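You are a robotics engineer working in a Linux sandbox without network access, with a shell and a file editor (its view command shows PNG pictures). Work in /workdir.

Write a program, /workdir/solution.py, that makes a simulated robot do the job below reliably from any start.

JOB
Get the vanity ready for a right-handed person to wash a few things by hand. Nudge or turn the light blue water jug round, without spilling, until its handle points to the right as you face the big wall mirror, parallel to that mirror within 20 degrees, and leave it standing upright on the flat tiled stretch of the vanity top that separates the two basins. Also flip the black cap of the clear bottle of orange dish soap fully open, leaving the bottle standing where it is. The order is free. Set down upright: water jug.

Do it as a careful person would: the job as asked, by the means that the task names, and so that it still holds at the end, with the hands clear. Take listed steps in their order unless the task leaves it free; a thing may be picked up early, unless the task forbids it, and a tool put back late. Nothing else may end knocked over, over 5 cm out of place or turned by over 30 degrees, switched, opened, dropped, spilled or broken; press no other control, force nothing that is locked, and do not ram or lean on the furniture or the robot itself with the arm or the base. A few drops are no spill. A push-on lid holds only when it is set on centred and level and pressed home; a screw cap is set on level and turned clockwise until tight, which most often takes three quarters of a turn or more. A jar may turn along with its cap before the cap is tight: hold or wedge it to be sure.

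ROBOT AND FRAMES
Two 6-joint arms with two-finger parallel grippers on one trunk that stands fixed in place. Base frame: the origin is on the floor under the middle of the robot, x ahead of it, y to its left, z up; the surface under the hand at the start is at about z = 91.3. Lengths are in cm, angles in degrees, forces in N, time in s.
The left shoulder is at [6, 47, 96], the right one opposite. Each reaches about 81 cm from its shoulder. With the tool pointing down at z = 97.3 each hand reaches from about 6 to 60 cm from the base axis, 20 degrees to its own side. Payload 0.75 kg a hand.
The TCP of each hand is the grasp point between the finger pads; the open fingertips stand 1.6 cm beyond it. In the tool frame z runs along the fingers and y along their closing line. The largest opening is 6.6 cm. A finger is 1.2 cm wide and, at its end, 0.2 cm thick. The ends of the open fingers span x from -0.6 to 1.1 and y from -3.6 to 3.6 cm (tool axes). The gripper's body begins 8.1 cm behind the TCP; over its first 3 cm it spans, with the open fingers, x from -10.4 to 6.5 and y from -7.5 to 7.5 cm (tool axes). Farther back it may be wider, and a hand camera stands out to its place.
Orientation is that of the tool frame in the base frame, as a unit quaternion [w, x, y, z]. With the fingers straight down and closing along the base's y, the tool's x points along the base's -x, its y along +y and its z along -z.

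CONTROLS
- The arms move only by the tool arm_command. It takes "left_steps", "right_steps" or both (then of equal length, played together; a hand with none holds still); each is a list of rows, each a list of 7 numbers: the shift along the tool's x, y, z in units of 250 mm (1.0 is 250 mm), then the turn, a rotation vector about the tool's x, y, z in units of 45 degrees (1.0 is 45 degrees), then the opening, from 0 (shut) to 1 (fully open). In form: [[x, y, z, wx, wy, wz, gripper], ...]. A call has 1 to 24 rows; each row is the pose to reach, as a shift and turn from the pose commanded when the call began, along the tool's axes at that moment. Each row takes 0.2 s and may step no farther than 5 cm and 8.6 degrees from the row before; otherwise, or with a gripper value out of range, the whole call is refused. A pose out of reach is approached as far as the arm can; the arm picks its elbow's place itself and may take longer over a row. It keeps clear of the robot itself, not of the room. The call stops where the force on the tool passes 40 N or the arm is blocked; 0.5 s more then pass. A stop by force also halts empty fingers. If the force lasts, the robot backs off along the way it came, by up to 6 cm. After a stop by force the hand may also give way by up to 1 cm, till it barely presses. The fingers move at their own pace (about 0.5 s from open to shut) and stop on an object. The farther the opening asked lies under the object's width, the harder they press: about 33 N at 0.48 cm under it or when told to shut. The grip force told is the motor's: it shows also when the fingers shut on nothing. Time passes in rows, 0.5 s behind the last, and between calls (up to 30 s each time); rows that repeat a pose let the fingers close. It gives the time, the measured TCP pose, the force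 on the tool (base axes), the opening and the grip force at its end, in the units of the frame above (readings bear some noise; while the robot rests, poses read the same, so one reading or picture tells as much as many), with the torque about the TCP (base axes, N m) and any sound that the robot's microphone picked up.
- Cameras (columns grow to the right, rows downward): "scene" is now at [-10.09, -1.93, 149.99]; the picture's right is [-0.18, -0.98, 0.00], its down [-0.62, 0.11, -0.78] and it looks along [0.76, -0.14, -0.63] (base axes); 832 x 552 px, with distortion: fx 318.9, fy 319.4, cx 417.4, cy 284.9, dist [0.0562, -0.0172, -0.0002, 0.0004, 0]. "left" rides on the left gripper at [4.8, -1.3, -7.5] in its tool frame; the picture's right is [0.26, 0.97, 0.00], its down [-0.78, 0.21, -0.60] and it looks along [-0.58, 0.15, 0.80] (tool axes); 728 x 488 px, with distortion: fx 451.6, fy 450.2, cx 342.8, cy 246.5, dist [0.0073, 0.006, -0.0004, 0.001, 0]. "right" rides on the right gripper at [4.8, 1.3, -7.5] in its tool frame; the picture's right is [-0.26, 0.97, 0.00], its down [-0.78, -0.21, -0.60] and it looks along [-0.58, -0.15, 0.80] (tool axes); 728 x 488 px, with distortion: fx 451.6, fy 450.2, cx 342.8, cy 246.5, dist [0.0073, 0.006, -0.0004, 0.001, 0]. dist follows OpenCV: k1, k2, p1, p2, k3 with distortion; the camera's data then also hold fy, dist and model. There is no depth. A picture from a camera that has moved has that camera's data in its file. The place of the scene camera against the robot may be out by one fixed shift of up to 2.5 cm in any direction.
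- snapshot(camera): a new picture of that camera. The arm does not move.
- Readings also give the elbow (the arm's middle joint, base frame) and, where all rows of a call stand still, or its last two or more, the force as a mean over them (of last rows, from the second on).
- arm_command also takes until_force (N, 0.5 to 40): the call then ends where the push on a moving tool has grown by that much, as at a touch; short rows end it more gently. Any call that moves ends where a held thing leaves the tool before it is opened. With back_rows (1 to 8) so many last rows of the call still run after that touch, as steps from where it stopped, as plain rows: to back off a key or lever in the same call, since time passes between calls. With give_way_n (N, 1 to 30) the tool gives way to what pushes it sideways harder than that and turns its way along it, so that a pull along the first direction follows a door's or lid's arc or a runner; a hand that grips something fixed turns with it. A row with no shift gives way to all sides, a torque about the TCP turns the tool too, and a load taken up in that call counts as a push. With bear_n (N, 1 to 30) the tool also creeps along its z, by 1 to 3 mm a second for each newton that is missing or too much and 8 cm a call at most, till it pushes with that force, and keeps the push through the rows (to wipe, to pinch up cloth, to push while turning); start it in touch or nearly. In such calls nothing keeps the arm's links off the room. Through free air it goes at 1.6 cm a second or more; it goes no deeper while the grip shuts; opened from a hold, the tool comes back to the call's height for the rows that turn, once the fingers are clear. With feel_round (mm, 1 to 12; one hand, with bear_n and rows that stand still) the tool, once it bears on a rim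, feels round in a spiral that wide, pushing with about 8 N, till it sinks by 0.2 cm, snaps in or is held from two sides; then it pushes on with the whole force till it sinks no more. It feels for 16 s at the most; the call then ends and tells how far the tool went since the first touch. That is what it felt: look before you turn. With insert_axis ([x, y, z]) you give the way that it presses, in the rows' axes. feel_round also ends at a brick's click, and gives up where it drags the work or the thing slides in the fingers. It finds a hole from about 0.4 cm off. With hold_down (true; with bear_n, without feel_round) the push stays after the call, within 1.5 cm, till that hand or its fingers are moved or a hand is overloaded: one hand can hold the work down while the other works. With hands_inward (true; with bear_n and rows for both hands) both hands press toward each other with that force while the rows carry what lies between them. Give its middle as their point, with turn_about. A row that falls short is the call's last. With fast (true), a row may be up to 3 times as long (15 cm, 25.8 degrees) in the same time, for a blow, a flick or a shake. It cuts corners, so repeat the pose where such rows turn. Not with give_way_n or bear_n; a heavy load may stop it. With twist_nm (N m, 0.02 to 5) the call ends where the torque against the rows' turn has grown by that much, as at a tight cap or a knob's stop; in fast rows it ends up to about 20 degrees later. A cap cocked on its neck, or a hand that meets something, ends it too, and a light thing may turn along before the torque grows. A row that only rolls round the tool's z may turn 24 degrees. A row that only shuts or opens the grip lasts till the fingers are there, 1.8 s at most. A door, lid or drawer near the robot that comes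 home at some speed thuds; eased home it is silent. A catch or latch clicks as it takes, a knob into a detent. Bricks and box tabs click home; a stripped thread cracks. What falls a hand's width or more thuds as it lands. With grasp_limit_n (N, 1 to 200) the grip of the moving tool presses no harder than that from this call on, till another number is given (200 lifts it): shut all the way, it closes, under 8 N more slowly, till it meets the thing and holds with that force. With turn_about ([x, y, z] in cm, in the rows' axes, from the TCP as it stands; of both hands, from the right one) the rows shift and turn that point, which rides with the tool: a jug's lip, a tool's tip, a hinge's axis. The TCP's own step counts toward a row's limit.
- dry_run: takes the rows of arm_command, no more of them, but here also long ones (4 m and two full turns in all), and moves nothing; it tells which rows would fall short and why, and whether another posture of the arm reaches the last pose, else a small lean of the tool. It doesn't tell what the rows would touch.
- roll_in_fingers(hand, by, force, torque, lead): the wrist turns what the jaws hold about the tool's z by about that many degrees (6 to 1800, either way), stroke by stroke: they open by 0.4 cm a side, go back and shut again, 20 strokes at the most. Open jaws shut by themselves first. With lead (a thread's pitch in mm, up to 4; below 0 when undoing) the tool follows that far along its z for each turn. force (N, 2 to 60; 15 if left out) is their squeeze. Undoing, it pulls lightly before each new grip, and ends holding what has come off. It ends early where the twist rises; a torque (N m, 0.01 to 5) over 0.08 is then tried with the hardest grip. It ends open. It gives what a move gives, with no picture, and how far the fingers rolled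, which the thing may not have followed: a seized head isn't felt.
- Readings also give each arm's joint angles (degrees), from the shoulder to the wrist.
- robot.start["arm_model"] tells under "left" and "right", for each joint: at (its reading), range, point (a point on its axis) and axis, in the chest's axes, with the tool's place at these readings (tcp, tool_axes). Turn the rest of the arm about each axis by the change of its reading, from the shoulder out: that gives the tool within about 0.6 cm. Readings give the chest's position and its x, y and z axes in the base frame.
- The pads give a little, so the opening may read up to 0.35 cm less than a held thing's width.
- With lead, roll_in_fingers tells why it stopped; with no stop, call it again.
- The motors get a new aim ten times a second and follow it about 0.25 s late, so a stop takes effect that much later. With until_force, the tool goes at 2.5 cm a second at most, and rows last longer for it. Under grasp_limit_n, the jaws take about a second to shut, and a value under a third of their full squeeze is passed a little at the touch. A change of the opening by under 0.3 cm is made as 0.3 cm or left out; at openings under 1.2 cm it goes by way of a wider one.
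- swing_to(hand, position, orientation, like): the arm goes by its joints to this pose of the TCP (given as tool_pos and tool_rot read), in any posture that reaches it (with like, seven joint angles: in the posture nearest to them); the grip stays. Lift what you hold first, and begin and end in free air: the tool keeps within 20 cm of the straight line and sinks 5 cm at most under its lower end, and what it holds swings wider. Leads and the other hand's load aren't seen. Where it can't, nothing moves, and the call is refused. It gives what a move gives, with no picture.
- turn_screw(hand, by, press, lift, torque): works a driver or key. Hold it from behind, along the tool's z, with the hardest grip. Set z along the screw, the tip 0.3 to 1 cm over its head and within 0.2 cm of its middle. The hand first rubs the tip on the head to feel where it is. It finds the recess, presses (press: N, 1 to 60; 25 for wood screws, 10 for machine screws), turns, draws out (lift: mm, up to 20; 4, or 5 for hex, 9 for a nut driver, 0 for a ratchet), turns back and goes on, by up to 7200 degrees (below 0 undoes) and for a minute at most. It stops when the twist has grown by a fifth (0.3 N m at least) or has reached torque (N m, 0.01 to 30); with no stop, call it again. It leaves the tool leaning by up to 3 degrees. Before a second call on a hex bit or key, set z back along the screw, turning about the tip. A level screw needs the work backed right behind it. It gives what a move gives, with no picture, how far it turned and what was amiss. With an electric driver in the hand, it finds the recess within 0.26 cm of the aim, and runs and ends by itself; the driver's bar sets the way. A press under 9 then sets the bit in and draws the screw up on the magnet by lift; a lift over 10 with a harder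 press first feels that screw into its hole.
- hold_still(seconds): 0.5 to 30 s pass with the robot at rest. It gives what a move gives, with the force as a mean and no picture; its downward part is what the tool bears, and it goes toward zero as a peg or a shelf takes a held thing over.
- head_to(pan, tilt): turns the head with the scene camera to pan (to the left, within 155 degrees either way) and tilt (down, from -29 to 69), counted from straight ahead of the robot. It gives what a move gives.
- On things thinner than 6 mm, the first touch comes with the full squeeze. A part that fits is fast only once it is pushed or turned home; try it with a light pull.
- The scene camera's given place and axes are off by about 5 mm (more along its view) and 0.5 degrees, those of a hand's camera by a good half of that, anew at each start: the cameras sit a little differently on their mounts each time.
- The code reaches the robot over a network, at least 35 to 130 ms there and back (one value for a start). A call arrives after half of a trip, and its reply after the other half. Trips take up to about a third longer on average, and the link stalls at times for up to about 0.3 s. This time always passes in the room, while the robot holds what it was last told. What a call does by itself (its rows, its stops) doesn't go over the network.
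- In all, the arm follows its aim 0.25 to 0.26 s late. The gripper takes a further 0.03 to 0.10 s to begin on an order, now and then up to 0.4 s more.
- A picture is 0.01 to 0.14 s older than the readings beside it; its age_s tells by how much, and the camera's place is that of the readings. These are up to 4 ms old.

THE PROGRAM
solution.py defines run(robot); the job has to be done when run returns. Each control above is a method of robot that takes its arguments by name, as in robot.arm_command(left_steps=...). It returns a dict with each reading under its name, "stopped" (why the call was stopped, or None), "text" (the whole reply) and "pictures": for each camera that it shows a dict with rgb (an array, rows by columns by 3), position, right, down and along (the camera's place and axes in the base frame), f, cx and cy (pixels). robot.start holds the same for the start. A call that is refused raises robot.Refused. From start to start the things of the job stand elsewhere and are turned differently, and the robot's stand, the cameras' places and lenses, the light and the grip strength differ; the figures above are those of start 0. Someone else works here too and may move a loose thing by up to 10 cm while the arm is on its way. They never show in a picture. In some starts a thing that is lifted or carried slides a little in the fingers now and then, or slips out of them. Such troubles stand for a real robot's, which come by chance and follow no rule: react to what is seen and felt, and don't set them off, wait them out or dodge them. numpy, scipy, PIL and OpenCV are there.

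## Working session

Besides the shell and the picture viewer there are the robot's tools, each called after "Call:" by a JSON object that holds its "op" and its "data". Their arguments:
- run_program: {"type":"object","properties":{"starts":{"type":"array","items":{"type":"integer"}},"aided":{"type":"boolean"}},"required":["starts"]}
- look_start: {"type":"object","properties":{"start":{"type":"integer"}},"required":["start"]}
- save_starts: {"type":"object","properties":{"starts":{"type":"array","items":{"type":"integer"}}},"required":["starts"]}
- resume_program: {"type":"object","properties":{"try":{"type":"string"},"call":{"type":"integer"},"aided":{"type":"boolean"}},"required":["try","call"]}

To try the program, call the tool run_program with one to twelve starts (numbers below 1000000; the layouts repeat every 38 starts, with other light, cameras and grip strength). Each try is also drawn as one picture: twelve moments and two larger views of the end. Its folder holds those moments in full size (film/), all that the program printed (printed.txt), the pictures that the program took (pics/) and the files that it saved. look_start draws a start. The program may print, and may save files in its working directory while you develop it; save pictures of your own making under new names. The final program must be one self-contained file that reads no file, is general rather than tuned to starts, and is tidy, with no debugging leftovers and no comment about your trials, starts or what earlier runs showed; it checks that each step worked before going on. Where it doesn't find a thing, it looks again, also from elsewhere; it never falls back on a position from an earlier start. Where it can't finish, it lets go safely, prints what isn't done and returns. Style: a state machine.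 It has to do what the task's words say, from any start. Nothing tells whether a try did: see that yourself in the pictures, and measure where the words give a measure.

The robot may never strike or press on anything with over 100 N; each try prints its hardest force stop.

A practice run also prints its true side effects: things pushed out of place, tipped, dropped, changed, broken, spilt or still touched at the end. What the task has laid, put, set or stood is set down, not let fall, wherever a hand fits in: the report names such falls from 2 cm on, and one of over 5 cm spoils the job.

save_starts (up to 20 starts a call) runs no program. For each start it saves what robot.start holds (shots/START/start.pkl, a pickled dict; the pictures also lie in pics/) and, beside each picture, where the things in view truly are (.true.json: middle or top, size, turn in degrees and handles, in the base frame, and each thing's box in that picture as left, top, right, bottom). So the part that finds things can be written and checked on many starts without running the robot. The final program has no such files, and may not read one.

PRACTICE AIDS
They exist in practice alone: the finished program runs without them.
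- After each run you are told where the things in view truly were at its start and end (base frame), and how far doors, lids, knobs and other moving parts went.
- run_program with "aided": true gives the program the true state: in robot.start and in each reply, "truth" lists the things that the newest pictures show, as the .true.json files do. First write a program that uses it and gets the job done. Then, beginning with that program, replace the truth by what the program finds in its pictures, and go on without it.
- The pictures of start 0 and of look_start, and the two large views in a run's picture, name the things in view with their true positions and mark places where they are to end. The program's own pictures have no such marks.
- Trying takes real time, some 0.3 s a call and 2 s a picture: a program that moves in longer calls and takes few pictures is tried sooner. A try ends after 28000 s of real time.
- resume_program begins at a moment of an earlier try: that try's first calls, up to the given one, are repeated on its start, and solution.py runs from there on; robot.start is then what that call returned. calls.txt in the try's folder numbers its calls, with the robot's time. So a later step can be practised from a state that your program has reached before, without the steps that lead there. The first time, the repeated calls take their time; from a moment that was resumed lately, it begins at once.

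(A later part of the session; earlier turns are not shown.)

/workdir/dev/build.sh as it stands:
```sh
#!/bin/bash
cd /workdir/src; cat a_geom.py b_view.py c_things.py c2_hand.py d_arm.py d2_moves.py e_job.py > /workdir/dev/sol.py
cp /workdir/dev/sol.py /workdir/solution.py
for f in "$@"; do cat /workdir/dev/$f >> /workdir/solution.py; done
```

```bash
cd /workdir; cat src/e_job.py; for s in 0 14 23 37; do echo == $s; cat runs/021_start$s/full.txt; done
```

```text
# ---------------------------------------------------------------- the job

class State(enum.Enum):
    FIND_JUG = enum.auto()
    INSPECT_JUG = enum.auto()
    GRIP_JUG = enum.auto()
    TURN_JUG = enum.auto()
    FIND_BOTTLE = enum.auto()
    FIND_TAB = enum.auto()
    PRY_LID = enum.auto()
    PUSH_LID = enum.auto()
    CHECK_LID = enum.auto()
    CHOOSE = enum.auto()
    REVIEW = enum.auto()
    END = enum.auto()


class Part:
    """One of the job's two parts, with the arm that does it."""

    def __init__(self, name, arm, first):
        self.name, self.arm, self.first = name, arm, first
        self.done, self.tries = False, 0

    def count_try(self):
        self.tries += 1
        if self.tries > MAX_TRIES:
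            raise Trouble('too many tries')


class Job:
    """The state machine: each state is the method of its name and gives the next state."""

    def __init__(self, robot):
        self.robot = robot
        self.left, self.right = Arm(robot, 'left'), Arm(robot, 'right')
        self.parts = [Part('turning the jug', self.left, State.FIND_JUG),
                      Part('opening the cap', self.right, State.FIND_BOTTLE)]
        self.part = None
        self.goal = None        # the heading that the handle is to have
        self.rim = self.handle = self.stroke = None
        self.cap = self.hinge = None
        self.lid = 0.0
        self.pried = self.pushed = False

    def run(self):
        state = State.CHOOSE
        while state is not State.END:
            try:
                state = getattr(self, state.name.lower())()
            except (Trouble, self.robot.Refused) as trouble:
                print('%s: %s' % (state.name, trouble))
                self.let_go()
                state = State.END if state is State.REVIEW else State.CHOOSE
        for part in self.parts:
            print('%s: %s' % ('Done' if part.done else 'NOT done', part.name))

    def choose(self):
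        """Take up a part that is still open."""
        for part in self.parts:
            if not part.done and part.tries < MAX_TRIES:
                self.part = part
                return part.first
        return State.REVIEW

    def finish(self):
        self.part.done = True
        self.part.arm.go_home()
        return State.CHOOSE

    def let_go(self):
        """Release what the working hand holds, draw it clear and take it home."""
        arm = self.part.arm
        for step in (arm.release, arm.retreat, arm.go_home):
            try:
                step()
            except (Trouble, self.robot.Refused) as trouble:
                print('Letting go: %s' % trouble)

    def search(self, find, name):
        """Look for a thing with the scene camera, turning the head while it is not found."""
        for head in (None, (0, 42), (25, 45), (-25, 40), (0, 55)):
            if head:
                self.robot.head_to(pan=head[0], tilt=head[1])
            view = View(self.robot.snapshot(camera='scene')['pictures']['scene'])
            place = find(view)
            if place is not None:
                return view, place
        raise Trouble('%s is not in sight' % name)

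    def review(self):
        """With both hands away, see that what was done still holds."""
        jug, cap = self.parts
        if jug.done:
            jug.done = False
            view, rim = self.search(find_jug, 'the jug')
            handle = find_handle((view, rim))
            jug.done = handle is not None and abs(wrap(handle - self.goal)) < 16
            if not jug.done:
                return State.CHOOSE
        if cap.done:
            cap.done = False
            self.search(find_bottle, 'the upright bottle')
            cap.done = True
        return State.END

    # The jug.

    def find_jug(self):
        """Find the jug and the mirror, and hold the left camera over the jug."""
        self.part.count_try()
        view, self.rim = self.search(find_jug, 'the jug')
        if self.goal is None:
            self.goal = Counter(view).facing() - 90
        self.hover()
        return State.INSPECT_JUG

    def hover(self):
        outward = heading_of(self.rim - self.left.shoulder)
        side = 1 if self.left.joints[5] > 0 else -1
        self.left.reach(
            self.left.camera.pose_facing(self.rim, 30, tool_frame(outward + swerve, lean, 180))
            for lean in (40, 48, 56, 64) for swerve in (25 * side, -25 * side))

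    def inspect_jug(self):
        """Measure the handle's heading and the room round the jug; plan what is left to do."""
        view = self.left.look()
        self.rim = find_jug(view, self.rim, 8)
        if self.rim is None:
            raise Trouble('the jug is not under the hand')
        scene, rim = self.search(find_jug, 'the jug')
        if np.linalg.norm((rim - self.rim)[:2]) > 6:
            raise Trouble('the jug has moved')
        self.handle = find_handle((view, self.rim), (scene, rim))
        if self.handle is None:
            raise Trouble('the handle does not show')
        counter, turn = Counter(scene), wrap(self.goal - self.handle)
        shifts, room = counter.room(scene, rim)
        here = room.flat[np.linalg.norm(shifts, axis=-1).argmin()]
        print('The handle is %.0f degrees off, with %.0f cm of room round the jug' % (turn, here))
        if abs(turn) < 9 and (here > 6.5 or self.part.tries > 3):
            return self.finish()
        self.stroke = self.plan_stroke(turn, shifts, room)
        return State.GRIP_JUG

    def plan_stroke(self, turn, shifts, room):
        """Choose a slide to a roomy place, the shortest that lets the arm make the turn."""
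        distance = np.linalg.norm((self.rim + shifts - self.left.shoulder)[..., :2], axis=-1)
        cost = np.linalg.norm(shifts, axis=-1) + 2.5 * np.maximum(0, 11 - room) + 99 * (room < 6)
        for limit, share, steepest in ((54, 1, 24), (49, 1, 36), (49, 0.5, 36), (49, 0, 48)):
            _, slide = best_of(-cost - 2.0 * np.maximum(0, distance - limit), shifts)
            for lean in sorted(range(-steepest, steepest + 1, 12), key=abs):
                for hold in (90, -90, 70, -70, 110, -110, 50, -50, 130, -130):
                    for side in (90, -90):
                        stroke = Stroke(self.handle + hold, side, lean, slide, turn * share)
                        if stroke.posture(self.left, self.rim) is not None:
                            return stroke
        raise Trouble('the jug is out of reach')

    def grip_jug(self):
        """Take the jug's wall from above, with one finger inside and one outside."""
        arm, stroke = self.left, self.stroke
        arm.travel(stroke.posture(arm, self.rim))
        rim = find_jug(arm.look(), self.rim, 4)
        if rim is None or np.linalg.norm(rim - self.rim) > 3.5:
            raise Trouble('the jug is not where it was')
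        self.rim = rim
        arm.follow(stroke.approach(arm, rim), free=True)
        if not 0.05 < arm.grip(0) < 1.5:
            raise Trouble('the fingers did not close on the jug')
        return State.TURN_JUG

    def turn_jug(self):
        """Slide and turn the jug, pressing down a little so that it stays flat on the tiles."""
        self.part.count_try()
        self.left.follow(self.stroke.poses(self.rim - 0.8 * UP))
        self.left.release()
        self.left.retreat()
        self.rim = self.rim + self.stroke.slide
        self.hover()
        return State.INSPECT_JUG

    # The cap.

    def find_bottle(self):
        """Find the bottle, and then its cap from nearby."""
        self.part.count_try()
        _, self.cap = self.search(find_bottle, 'the bottle')
        if not self.pried:
            self.hinge = heading_of(self.cap - self.right.shoulder)
        self.face_cap(18, (15, 25, 35), (62, 70, 78))
        self.see_cap(LID_ANGLES if self.pried else (0,), 7)
        return State.CHECK_LID if self.pried else State.FIND_TAB

    def face_cap(self, distance, swerves, leans):
        """Hold the right camera in front of the cap, swerved from the way that its lid swings."""
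        arm = self.right
        arm.opening = OPENING
        arm.reach(arm.camera.pose_facing(self.cap, distance, tool_frame(self.hinge + swerve, lean, 180))
                  for swerve in swerves for lean in leans)

    def see_cap(self, lids, reach):
        """Measure the cap's place and the lid's angle with the right camera."""
        view = self.right.look()
        seen = find_cap(view, self.cap, self.hinge, lids, reach)
        if seen is None:
            raise Trouble('the cap is not where it was')
        self.cap, self.lid = seen
        return view

    def find_tab(self):
        """Measure the way in which the lid swings, from more than one side if need be."""
        for swerve in (20, 35, 5, -15):
            self.face_cap(13.5, swerve + np.arange(0, 31, 5), (66, 72))
            hinge = find_hinge(self.see_cap((0,), 3.5), self.cap)
            if hinge is not None:
                self.hinge = hinge
                return State.PRY_LID
        raise Trouble("the lid's tab does not show")

    def move_tip(self, kind):
        """Line the fingertip up with the cap by sight, and make a move of this kind."""
        self.part.count_try()
        arm, lid = self.right, self.lid
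        move, joints = kind.plan(arm, self.cap, self.hinge, lid)
        arm.opening = HALF_OPEN
        arm.travel(joints)
        for short, reach, tolerance in ((0.7, 3.5, 0.3), (0.0, 1.5, 0.13)):
            self.see_cap((lid,), reach)
            place, frame = move.poses(self.cap)[0]
            arm.place(move.TIP, place + frame @ move.TIP - short * move.ahead, frame, tolerance)
        self.pried, self.pushed = True, kind is Push
        arm.follow(move.poses(self.cap)[1:])
        arm.retreat()
        return State.CHECK_LID

    def pry_lid(self):
        """Twist the lid out of its catch."""
        return self.move_tip(Pry)

    def push_lid(self):
        """Sweep the lid round to its stop."""
        return self.move_tip(Push)

    def check_lid(self):
        """Measure the lid's angle from the side, and choose what it needs next."""
        self.face_cap(16, (50, 40, 30, -45), (86, 80))
        self.see_cap(LID_ANGLES, 3.5)
        print('The lid stands at %.0f degrees' % self.lid)
        if self.pushed and self.lid > LID_OPEN - 7:
            return self.finish()
        return State.FIND_TAB if self.lid < LID_AJAR else State.PUSH_LID


def run(robot):
    Job(robot).run()
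== 0
find_bottle t=0 call 0
   find_bottle [ 56.5 -24.5 110.3]
   find_cap [ 57.9  -26.58 111.24   1.47   0.94  24.09   0.  ] share 0.83  | J[43.4, 22.8, 98.3] y104.0 t0 B[57.8, -26.2, 100.8] y-62.0 t0 L-0.0
find_tab t=7 call 3
   find_cap [ 57.8  -26.91 111.2    0.33  -0.98  24.84   0.95] share 0.84  | J[43.4, 22.8, 98.3] y104.0 t0 B[57.8, -26.2, 100.8] y-62.0 t0 L-0.0
   find_hinge None
   find_cap [ 57.91 -26.75 111.13   0.13   0.05  26.35  -0.38] share 0.86  | J[43.4, 22.8, 98.3] y104.0 t0 B[57.8, -26.2, 100.8] y-62.0 t0 L-0.0
   find_hinge None
   find_cap [ 57.78 -26.75 111.13   2.31   0.78  24.7   -0.64] share 0.88  | J[43.4, 22.8, 98.3] y104.0 t0 B[57.8, -26.2, 100.8] y-62.0 t0 L-0.0
   find_hinge 26.0
pry_lid t=15 call 9
   find_cap [ 57.53 -27.46 110.19  -0.34   0.4   26.31   0.46] share 1.00  | J[43.4, 22.8, 98.3] y104.0 t0 B[57.8, -26.2, 100.8] y-62.0 t0 L-0.0
   place 1 moves, miss [ 0.06 -0.18 -0.05] askew 0.8
   find_cap [ 57.52 -27.43 110.07  -0.34   0.44  26.49   0.36] share 0.98  | J[43.4, 22.8, 98.3] y104.0 t0 B[57.8, -26.2, 100.8] y-62.0 t0 L-0.0
   place 6 moves, miss [ 0.03 -0.08 -0.16] askew 0.6
   moved 50 .0 t0 B[57.8, -26.2, 100.8] y-62.0 t0 L109.0
check_lid t=47 call 24
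   find_cap [ 58.23 -26.85 110.74   1.82  -1.15  24.3  105.65] share 0.91 [(-24, 36), (19, 30), (60, 27), (103, 64), (106, 71), (130, 49)] | J[43.4, 22.8, 98.3] y104.0 t0 B[57.8, -26.2, 100.8] y-62.0 t0 L109.0
The lid stands at 106 degrees
push_lid t=50 call 26
   find_cap [ 58.01 -27.09 111.09  -0.12  -0.6   25.43 106.63] share 0.93  | J[43.4, 22.8, 98.3] y104.0 t0 B[57.8, -26.2, 100.8] y-62.0 t0 L109.0
   place 3 moves, miss [-0.03  0.13 -0.14] askew 0.5
   find_cap [ 57.85 -27.15 111.06  -0.22  -0.82  25.3  112.44] share 0.84  | J[43.4, 22.8, 98.3] y104.0 t0 B[57.8, -26.2, 100.8] y-62.0 t0 L109.0
   place 3 moves, miss [0.01 0.09 0.09] askew 0.5
   moved 24 .0 t0 B[57.8, -26.2, 100.8] y-62.0 t0 L150.0
check_lid t=77 call 38
   find_cap [ 58.18 -26.87 110.91   0.98  -0.42  28.14 151.87] share 0.81 [(-19, 32), (-11, 31), (68, 24), (92, 27), (152, 55), (155, 52)] | J[43.4, 22.8, 98.3] y104.0 t0 B[57.8, -26.2, 100.8] y-62.0 t0 L150.0
The lid stands at 152 degrees
Done: opening the cap
end t=92
== 14
find_bottle t=0 call 0
   find_bottle [ 65.  -37.5 110.3]
   find_cap [ 62.49 -35.72 109.62   0.09   0.6    9.17   0.  ] share 0.96  | J[36.3, 10.1, 98.3] y135.0 t0 B[62.8, -36.2, 100.8] y-62.0 t0 L-0.0
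find_tab t=7 call 3
   find_cap [ 62.53 -35.21 109.71   0.17   1.5    8.83   0.21] share 0.86  | J[36.3, 10.1, 98.3] y135.0 t0 B[62.8, -36.2, 100.8] y-62.0 t0 L-0.0
   find_hinge 29.0
pry_lid t=10 call 5
   find_cap [ 62.33 -34.59 109.94  -1.13   0.92  29.44   0.37] share 1.00  | J[36.3, 10.1, 98.3] y135.0 t0 B[62.8, -36.2, 100.8] y-62.0 t0 L-0.0
   place 1 moves, miss [ 0.01 -0.05 -0.04] askew 1.0
   find_cap [ 62.37 -34.52 110.07  -1.48   0.77  30.68  -0.16] share 1.00  | J[36.3, 10.1, 98.3] y135.0 t0 B[62.8, -36.2, 100.8] y-62.0 t0 L-0.0
   place 1 moves, miss [ 0.03 -0.08 -0.02] askew 0.9
   moved 50 5.0 t0 B[62.8, -36.2, 100.8] y-63.0 t0 L86.3
check_lid t=36 call 15
   find_cap [ 62.2  -35.31 108.99  -0.2    0.89  28.35  86.45] share 0.97 [(-9, 28), (56, 29), (66, 36), (86, 71), (87, 71), (128, 35)] | J[36.3, 10.1, 98.3] y135.0 t0 B[62.8, -36.2, 100.8] y-63.0 t0 L86.3
The lid stands at 86 degrees
   force 29
push_lid t=39 call 17
   find_cap [ 62.32 -35.16 109.29  -1.96   1.09  29.03  82.37] share 0.98  | J[36.3, 10.1, 98.3] y135.0 t0 B[62.8, -36.2, 100.8] y-63.0 t0 L86.3
   place 1 moves, miss [ 0.08 -0.16 -0.04] askew 0.5
   find_cap [ 62.42 -35.12 109.5   -1.79   1.51  29.77  81.26] share 0.94  | J[36.3, 10.1, 98.3] y135.0 t0 B[62.8, -36.2, 100.8] y-63.0 t0 L86.3
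   place 1 moves, miss [ 0.07 -0.   -0.03] askew 0.8
   moved 23 .0 t0 B[62.8, -36.2, 100.8] y-63.0 t0 L150.0
check_lid t=59 call 24
   find_cap [ 62.17 -35.26 108.89  -0.65   1.2   30.9  154.64] share 0.91 [(-13, 28), (38, 33), (64, 28), (84, 29), (155, 65), (157, 63)] | J[36.3, 10.1, 98.3] y135.0 t0 B[62.8, -36.2, 100.8] y-63.0 t0 L150.0
The lid stands at 155 degrees
Done: opening the cap
end t=75
== 23
find_bottle t=0 call 0
   find_bottle [ 59.  -20.5 110.3]
   find_cap [ 57.8  -21.7  111.75   0.97  -0.28  26.67   0.  ] share 0.97  | J[35.2, 21.4, 98.3] y-22.0 t0 B[57.8, -21.2, 100.8] y-62.0 t0 L-0.0
find_tab t=7 call 3
   find_cap [ 58.   -22.3  111.63   1.19  -0.43  26.73   0.  ] share 0.90  | J[35.2, 21.4, 98.3] y-22.0 t0 B[57.8, -21.2, 100.8] y-62.0 t0 L-0.0
   find_hinge 28.0
pry_lid t=10 call 5
   find_cap [ 57.94 -23.58 110.18   2.17   1.4   26.62  -1.  ] share 1.00  | J[35.2, 21.4, 98.3] y-22.0 t0 B[57.8, -21.2, 100.8] y-62.0 t0 L-0.0
   place 1 moves, miss [ 0.12 -0.15  0.01] askew 1.2
   find_cap [ 58.12 -23.71 110.17   2.11   2.1   27.62  -0.06] share 0.93  | J[35.2, 21.4, 98.3] y-22.0 t0 B[57.8, -21.2, 100.8] y-62.0 t0 L-0.0
   place 1 moves, miss [ 0.06 -0.11 -0.01] askew 1.4
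   moved 50 2.0 t0 B[57.7, -21.2, 100.8] y-64.0 t0 L71.3
check_lid t=36 call 15
   find_cap [ 58.66 -22.61 112.08   3.2    0.07  21.67  68.53] share 0.97 [(-14, 28), (32, 20), (69, 74), (69, 73), (108, 26), (169, 29)] | J[35.2, 21.4, 98.3] y-22.0 t0 B[57.7, -21.2, 100.8] y-64.0 t0 L71.3
The lid stands at 69 degrees
push_lid t=39 call 17
   find_cap [ 58.23 -22.66 111.82   3.9   -0.17  23.75  68.53] share 0.98  | J[35.2, 21.4, 98.3] y-22.0 t0 B[57.7, -21.2, 100.8] y-64.0 t0 L71.3
   place 2 moves, miss [-0.04  0.07 -0.08] askew 0.9
   find_cap [ 58.15 -22.79 111.52   2.77  -0.17  21.86  68.38] share 0.96  | J[35.2, 21.4, 98.3] y-22.0 t0 B[57.7, -21.2, 100.8] y-64.0 t0 L71.3
   place 2 moves, miss [ 0.06 -0.05 -0.  ] askew 1.4
   moved 33 .0 t0 B[57.7, -21.2, 100.8] y-64.0 t0 L150.0
check_lid t=66 call 27
   find_cap [ 58.62 -22.54 112.08   2.19   0.13  25.72 153.28] share 0.79 [(-14, 31), (-10, 31), (54, 20), (80, 23), (149, 38), (153, 51)] | J[35.2, 21.4, 98.3] y-22.0 t0 B[57.7, -21.2, 100.8] y-64.0 t0 L150.0
The lid stands at 153 degrees
Done: opening the cap
end t=80
== 37
find_bottle t=0 call 0
   find_bottle [ 62.  -25.5 110.3]
   find_cap [ 63.01 -26.25 109.7   -0.48  -0.17  21.01   0.  ] share 0.87  | J[57.8, 24.0, 98.3] y76.0 t0 B[62.8, -26.2, 100.8] y-62.0 t0 L-0.0
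find_tab t=7 call 3
   find_cap [ 62.59 -25.83 109.51  -0.11  -1.12  21.99   2.65] share 0.78  | J[57.8, 24.0, 98.3] y76.0 t0 B[62.8, -26.2, 100.8] y-62.0 t0 L-0.0
   find_hinge None
   find_cap [ 62.78 -25.8  109.11   0.04   0.3   22.65   0.63] share 0.86  | J[57.8, 24.0, 98.3] y76.0 t0 B[62.8, -26.2, 100.8] y-62.0 t0 L-0.0
   find_hinge None
   find_cap [ 62.56 -25.59 109.96  -1.27  -0.26  21.04  -0.37] share 0.89  | J[57.8, 24.0, 98.3] y76.0 t0 B[62.8, -26.2, 100.8] y-62.0 t0 L-0.0
   find_hinge 26.0
pry_lid t=15 call 9
   find_cap [ 62.07 -25.44 108.98  -5.45  -0.33  26.21   0.4 ] share 1.00  | J[57.8, 24.0, 98.3] y76.0 t0 B[62.8, -26.2, 100.8] y-62.0 t0 L-0.0
   place 1 moves, miss [ 0.23 -0.11  0.09] askew 1.1
   find_cap [ 61.97 -25.08 109.11  -5.83  -0.29  25.6    0.93] share 1.00  | J[57.8, 24.0, 98.3] y76.0 t0 B[62.8, -26.2, 100.8] y-62.0 t0 L-0.0
   place 5 moves, miss [ 0.04  0.04 -0.07] askew 0.2
   moved 50 6.0 t0 B[62.8, -26.2, 100.8] y-62.0 t0 L45.7
check_lid t=45 call 23
   find_cap [ 62.77 -25.42 108.67  -2.09  -2.56  28.76  46.56] share 0.95 [(-17, 30), (46, 65), (47, 65), (88, 19), (121, 19), (160, 22)] | J[57.8, 24.0, 98.3] y76.0 t0 B[62.8, -26.2, 100.8] y-62.0 t0 L45.7
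The lid stands at 47 degrees
push_lid t=48 call 25
   find_cap [ 62.52 -25.91 109.28  -4.33  -2.25  31.82  45.39] share 0.96  | J[57.8, 24.0, 98.3] y76.0 t0 B[62.8, -26.2, 100.8] y-62.0 t0 L45.7
   place 1 moves, miss [-0.09  0.08 -0.09] askew 1.1
   find_cap [ 62.4  -25.76 109.43  -5.24  -1.79  30.52  44.32] share 0.95  | J[57.8, 24.0, 98.3] y76.0 t0 B[62.8, -26.2, 100.8] y-62.0 t0 L45.7
   place 5 moves, miss [-0.03 -0.01  0.08] askew 1.1
   moved 33 .0 t0 B[62.8, -26.2, 100.8] y-62.0 t0 L150.0
check_lid t=74 call 37
   find_cap [ 62.81 -25.31 108.51  -0.92  -0.55  31.65 150.41] share 0.81 [(-2, 22), (24, 20), (57, 25), (117, 28), (150, 51), (154, 50)] | J[57.8, 24.0, 98.3] y76.0 t0 B[62.8, -26.2, 100.8] y-62.0 t0 L150.0
The lid stands at 150 degrees
Done: opening the cap
end t=89
```

```bash
cd /workdir/dev; bash build.sh w.py; cat mock.py; time OMP_NUM_THREADS=1 timeout 560 python3 mock.py 2>&1 | tail -60
```

```text
import pickle,sys,time,json,io,contextlib
import sol
from sol import *
from multiprocessing import Pool
np.set_printoptions(precision=1,suppress=True,linewidth=220)
real_jug=sol.find_jug; real_handle=sol.find_handle
BODY=np.array([[x,y,z] for x in(-6.5,0,6.5) for y in(-5,0,5) for z in(-8.1,-11)]+[[0.3,y*w,z] for y in(-1,1) for w,z in((3.4,1.6),(4,-1),(5,-4))]+[[7,0,-6],[7,0,-12],[0,0,-20]])
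class Mock:
    class Refused(Exception): pass
    def __init__(s,n,dj=(0,0),db=(0,0),dh=0):
        s.start=pickle.load(open(f'/workdir/shots/{n}/start.pkl','rb'))
        T={t['name']:t for t in json.load(open(f'/workdir/shots/{n}/pics/000_scene.true.json'))['things']}
        j=T['water jug']; s.rim=np.array(j['centre'])-1.7*toward(j['yaw'])+[*dj,0]; s.rim[2]=105.4; s.rim0=s.rim.copy(); s.handle=j['yaw']; s.cap=np.array(T['dish soap bottle']['centre'])+9.5*UP+[*db,0]; s.lid=0; s.hinge=28+dh
        s.A={k:Arm(s,k) for k in('left','right')}; s.rows=0; s.held=None; s.clear={}; s.notes=[]
    def arm_command(s,**k):
        (key,rows),=k.items(); side=key[:-6]; a=s.A[side]; P,F=a.aim; prev=np.zeros(7)
        import inspect
        names=[f.function for f in inspect.stack(0)]; state=[n for n in names if n.upper() in State.__members__][0]; how='travel' if 'travel' in names else 'other'
        for r in rows:
            r=np.array(r); assert np.linalg.norm(r[:3]-prev[:3])*25<5.001; prev=r
            a.aim=P+F@r[:3]*25,F@rotation(r[3:6]*45); j,ok=a.inverse(a.aim,a.joints)
            if not ok: s.notes.append('short '+state)
            if np.abs(j-a.joints).max()>20: s.notes.append(f'jump {state} {np.abs(j-a.joints).max():.0f}')
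            a.joints=j; a.width=r[6]*6.6; s.rows+=1
            if how=='travel':
                pts=BODY@a.aim[1].T+a.aim[0]
                dj=np.hypot(np.maximum(np.linalg.norm((pts-s.rim)[:,:2],axis=1)-5.5,0),np.maximum(pts[:,2]-105.4,0)).min()
                db=np.hypot(np.maximum(np.linalg.norm((pts-s.cap)[:,:2],axis=1)-2.0,0),np.maximum(pts[:,2]-s.cap[2]-1.5,0)).min()
                s.clear[state]=min(s.clear.get(state,99),dj,db)
        w=a.width
        if w<.1: w=0.27 if side=='left' else 1.9
        return {'stopped':None,side+'_joint angles':list(np.insert(a.joints,2,0)),side+'_grip_width':w}
    def snapshot(s,camera): return {'pictures':{camera:s.start['pictures'][camera]}}
def one(args):
    n=args[0]; m=Mock(*args)
    sol.Arm.look=lambda self:'hand'
    sol.find_jug=lambda v,near=None,reach=0: m.rim.copy()
    sol.find_handle=lambda *a: m.handle
    sol.find_bottle=lambda v: m.cap.copy()
    sol.find_cap=lambda v,*a:(m.cap.copy(),m.lid)
    sol.find_hinge=lambda v,c:m.hinge
    class J(Job):
        def __init__(s,r):
            Job.__init__(s,r)
            if len(args)>2: s.parts[0].done=True; s.goal=m.handle
        def turn_jug(s):
            k=s.stroke; m.notes.append(f'[turn {k.turn:.0f} slide {k.slide[:2]} lean {k.lean} hold {wrap(k.hold-s.handle):.0f} side {k.side}]')
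            m.rim=m.rim+k.slide; m.handle+=k.turn; return Job.turn_jug(s)
        def move_tip(s,kind):
            mv,j=kind.plan(s.right,s.cap,s.hinge,s.lid); m.notes.append(f'[{kind.__name__} skew {wrap(heading_of(mv.ahead)-m.hinge):.0f} j {j[3:]}]')
            r=Job.move_tip(s,kind); m.lid=30 if kind is Pry else 150; return r
    room=sol.Counter.room; cache={}
    def room2(c,v,rim):
        if 'r' not in cache: cache['r']=room(c,v,m.rim0-[*(args[1] if len(args)>1 else (0,0)),0])[1]
        return (c.places-rim)*[1,1,0],cache['r']
    sol.Counter.room=room2
    o=io.StringIO(); t0=time.time()
    with contextlib.redirect_stdout(o): J(m).run()
    sol.Counter.room=room
    bad=[l for l in o.getvalue().splitlines() if l.split(':')[0].isupper() or 'NOT' in l]
    return f'{args} {time.time()-t0:.0f}s rows {m.rows} {" ".join(dict.fromkeys(m.notes))} low {({k:round(float(v),1) for k,v in m.clear.items() if v<2.5})} {list(dict.fromkeys(bad))}'
if __name__=='__main__':
    cases=eval(sys.argv[1]) if len(sys.argv)>1 else [(n,) for n in range(38)]
    with Pool(2) as p:
        for l in p.imap(one,cases): print(l,flush=True)
(0,) 3s rows 444 [turn 166 slide [ 0.2 -0.7] lean 0 hold -90 side -90] [Pry skew 4 j [136.1  29.  -50.3]] [Push skew 15 j [73.4 37.1  7.1]] low {'find_tab': 2.0} []
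(1,) 2s rows 397 [turn 70 slide [ 0.1 -1. ] lean 0 hold -90 side 90] [Pry skew 4 j [121.6  35.5 -37.7]] [Push skew 15 j [72.7 45.4  6.4]] low {'find_tab': 1.8} []
(2,) 2s rows 393 [turn 99 slide [-0.2  0.9] lean 0 hold -90 side 90] [Pry skew 4 j [123.6  35.8 -39.9]] [Push skew 15 j [74.6 45.2  3.6]] low {'find_tab': 1.8} []
(3,) 3s rows 432 [turn -78 slide [1.3 0.3] lean 0 hold 90 side -90] [Pry skew 4 j [136.1  29.  -50.3]] [Push skew 15 j [73.4 37.1  7.1]] low {'find_tab': 1.8} []
(4,) 2s rows 425 [turn 48 slide [ 2.9 -3.2] lean 0 hold 90 side 90] [Pry skew 4 j [123.5  35.9 -39.8]] [Push skew 15 j [74.6 45.2  3.6]] low {'find_tab': 2.0} []
(5,) 2s rows 406 [turn -152 slide [1.3 0.3] lean 0 hold 90 side -90] [Pry skew 4 j [136.   29.  -50.2]] [Push skew 15 j [73.4 37.1  7.1]] low {'find_tab': 1.7} []
(6,) 2s rows 447 [turn 153 slide [ 0.2 -0.8] lean 24 hold -110 side -90] [Pry skew 4 j [123.6  35.9 -39.9]] [Push skew 15 j [74.6 45.2  3.5]] low {'find_tab': 2.1} []
(7,) 2s rows 377 [turn 55 slide [-0.2 -0.3] lean 0 hold -90 side 90] [Pry skew 4 j [136.   29.  -50.2]] [Push skew 15 j [73.4 37.1  7.2]] low {'find_tab': 1.8} []
(8,) 2s rows 435 [turn -65 slide [1.1 0.1] lean 0 hold 90 side -90] [Pry skew 4 j [123.5  35.9 -39.9]] [Push skew 15 j [74.6 45.2  3.6]] low {'find_tab': 1.3} []
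(9,) 2s rows 413 [turn -54 slide [ 1.  -0.6] lean 0 hold 90 side -90] [Pry skew 4 j [123.5  35.9 -39.8]] [Push skew 15 j [74.6 45.2  3.6]] low {'find_tab': 2.2} []
(10,) 2s rows 389 [turn 125 slide [ 0.7 -0.5] lean 0 hold -50 side 90] [Pry skew 4 j [136.1  29.  -50.3]] [Push skew 15 j [73.4 37.1  7.1]] low {'find_tab': 1.4} []
(11,) 2s rows 477 [turn -109 slide [1.5 1.2] lean 0 hold 130 side -90] [Pry skew 4 j [121.5  35.4 -37.6]] [Push skew 15 j [72.6 45.4  6.4]] low {'find_tab': 1.4} []
(12,) 2s rows 438 [turn -109 slide [-0.4  0.8] lean 0 hold 130 side -90] [Pry skew 4 j [131.4  29.2 -45.7]] [Push skew 15 j [71.1 38.4  9.9]] low {'find_tab': 2.1} []
(13,) 2s rows 391 [turn -87 slide [ 0.4 -0.8] lean 0 hold -110 side 90] [Pry skew 4 j [136.   29.  -50.2]] [Push skew 15 j [73.4 37.1  7.2]] low {'find_tab': 1.8} []
(14,) 2s rows 444 [turn 135 slide [ 1.  -0.4] lean 0 hold -90 side -90] [Pry skew 4 j [113.9  42.3 -31.7]] [Push skew 15 j [73.2 52.5  4. ]] low {'find_tab': 1.6} []
(15,) 2s rows 403 [turn -41 slide [0.1 0.1] lean 0 hold -130 side 90] [Pry skew 4 j [123.5  35.9 -39.9]] [Push skew 15 j [74.6 45.2  3.6]] low {'find_tab': 1.9} []
(16,) 3s rows 445 [turn -179 slide [-11.7  -5.7] lean 24 hold 70 side -90] [Pry skew 4 j [123.6  35.8 -39.9]] [Push skew 15 j [74.6 45.2  3.5]] low {'find_tab': 1.7} []
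(17,) 2s rows 422 [turn -68 slide [0.1 1. ] lean 0 hold 90 side -90] [Pry skew 4 j [136.1  29.  -50.3]] [Push skew 15 j [73.4 37.1  7.1]] low {'find_tab': 2.2} []
(18,) 2s rows 455 [turn -115 slide [0.6 0.3] lean 0 hold 90 side -90] [Pry skew 4 j [123.6  35.8 -39.9]] [Push skew 15 j [74.6 45.2  3.5]] low {'find_tab': 1.6} []
(19,) 2s rows 431 [turn 47 slide [-0.9 -1.7] lean 0 hold -90 side -90] [Pry skew 4 j [121.6  35.5 -37.6]] [Push skew 15 j [72.7 45.4  6.4]] low {'find_tab': 1.6} []
(20,) 2s rows 413 [turn -175 slide [1.2 1.3] lean 0 hold 90 side -90] [Pry skew 4 j [123.6  35.8 -39.9]] [Push skew 15 j [74.6 45.2  3.5]] low {'find_tab': 1.3} []
(21,) 3s rows 452 [turn 141 slide [-2.5  5.1] lean 12 hold -70 side -90] [Pry skew 4 j [131.4  29.2 -45.7]] [Push skew 15 j [71.1 38.4  9.9]] low {'find_tab': 1.8} []
(22,) 3s rows 462 [turn 178 slide [ 0.2 -0. ] lean 0 hold -70 side -90] [Pry skew 4 j [121.5  35.4 -37.6]] [Push skew 15 j [72.7 45.4  6.4]] low {'find_tab': 2.0} []
(23,) 2s rows 419 [turn -68 slide [1.4 1. ] lean 0 hold 90 side -90] [Pry skew 4 j [152.7  23.9 -64.9]] [Push skew 15 j [70.7 29.4 12.1]] low {'find_tab': 1.6} []
(24,) 2s rows 402 [turn -102 slide [ 3.1 -0.3] lean 0 hold 90 side -90] [Pry skew 4 j [114.5  43.7 -33.1]] [Push skew 15 j [74.9 53.2  0.8]] low {'find_tab': 1.8} []
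(25,) 2s rows 427 [turn 40 slide [1.2 0.6] lean 0 hold 90 side 90] [Pry skew 4 j [123.6  35.9 -39.9]] [Push skew 15 j [74.6 45.2  3.5]] low {'find_tab': 2.4} []
(26,) 3s rows 533 [turn -88 slide [-3.5  3.6] lean 0 hold 90 side 90] [turn -88 slide [0. 0.] lean 0 hold 130 side -90] [Pry skew 4 j [121.6  35.5 -37.6]] [Push skew 15 j [72.7 45.4  6.4]] low {'find_tab': 1.9} []
(27,) 3s rows 447 [turn -147 slide [-8.   1.5] lean 12 hold 90 side -90] [Pry skew 4 j [123.5  35.9 -39.9]] [Push skew 15 j [74.6 45.2  3.5]] low {'find_tab': 1.6} []
(28,) 2s rows 383 [turn 86 slide [-0.1 -0.2] lean 0 hold -90 side 90] [Pry skew 4 j [152.6  24.  -64.9]] [Push skew 15 j [70.7 29.4 12.1]] low {'find_tab': 1.9} []
(29,) 2s rows 400 [turn -120 slide [-0.1  0. ] lean 0 hold 90 side -90] [Pry skew 4 j [136.   29.  -50.2]] [Push skew 15 j [73.4 37.1  7.2]] low {'find_tab': 1.6} []
(30,) 2s rows 444 [turn 135 slide [-7.5  2.9] lean 24 hold -90 side -90] [Pry skew 4 j [136.   29.  -50.2]] [Push skew 15 j [73.4 37.1  7.1]] low {'find_tab': 2.0} []
(31,) 2s rows 434 [turn 99 slide [-4.  -0.1] lean 24 hold -130 side -90] [Pry skew 4 j [123.6  35.9 -39.9]] [Push skew 15 j [74.6 45.2  3.5]] low {'find_tab': 1.9} []
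(32,) 3s rows 514 [turn 72 slide [-9.2  5.4] lean -24 hold -50 side 90] [turn 72 slide [0. 0.] lean 0 hold -90 side 90] [Pry skew 4 j [123.6  35.8 -39.9]] [Push skew 15 j [74.6 45.2  3.5]] low {'find_tab': 1.2} []
(33,) 2s rows 439 [turn -85 slide [-0.1  4.4] lean 12 hold 130 side -90] [Pry skew 4 j [123.6  35.9 -39.9]] [Push skew 15 j [74.6 45.2  3.5]] low {'find_tab': 1.7} []
(34,) 2s rows 408 [turn -56 slide [ 0.  -3.2] lean 0 hold 90 side -90] [Pry skew 4 j [123.5  35.8 -39.9]] [Push skew 15 j [74.6 45.2  3.6]] low {'find_tab': 2.2} []
(35,) 2s rows 411 [turn -92 slide [-0.7 -1.1] lean 24 hold -110 side 90] [Pry skew 4 j [114.5  43.7 -33.1]] [Push skew 15 j [74.9 53.2  0.9]] low {'find_tab': 1.7} []
(36,) 2s rows 422 [turn 107 slide [-0.1 -0.4] lean 12 hold -110 side -90] [Pry skew 4 j [123.5  35.8 -39.9]] [Push skew 15 j [74.6 45.2  3.6]] low {'find_tab': 1.7} []
(37,) 2s rows 457 [turn -166 slide [-11.9  -4.4] lean 36 hold 70 side -90] [Pry skew 4 j [131.4  29.2 -45.7]] [Push skew 15 j [71.1 38.4  9.9]] low {'find_tab': 1.5} []
real	0m59.244s
user	1m46.302s
sys	0m7.699s
```

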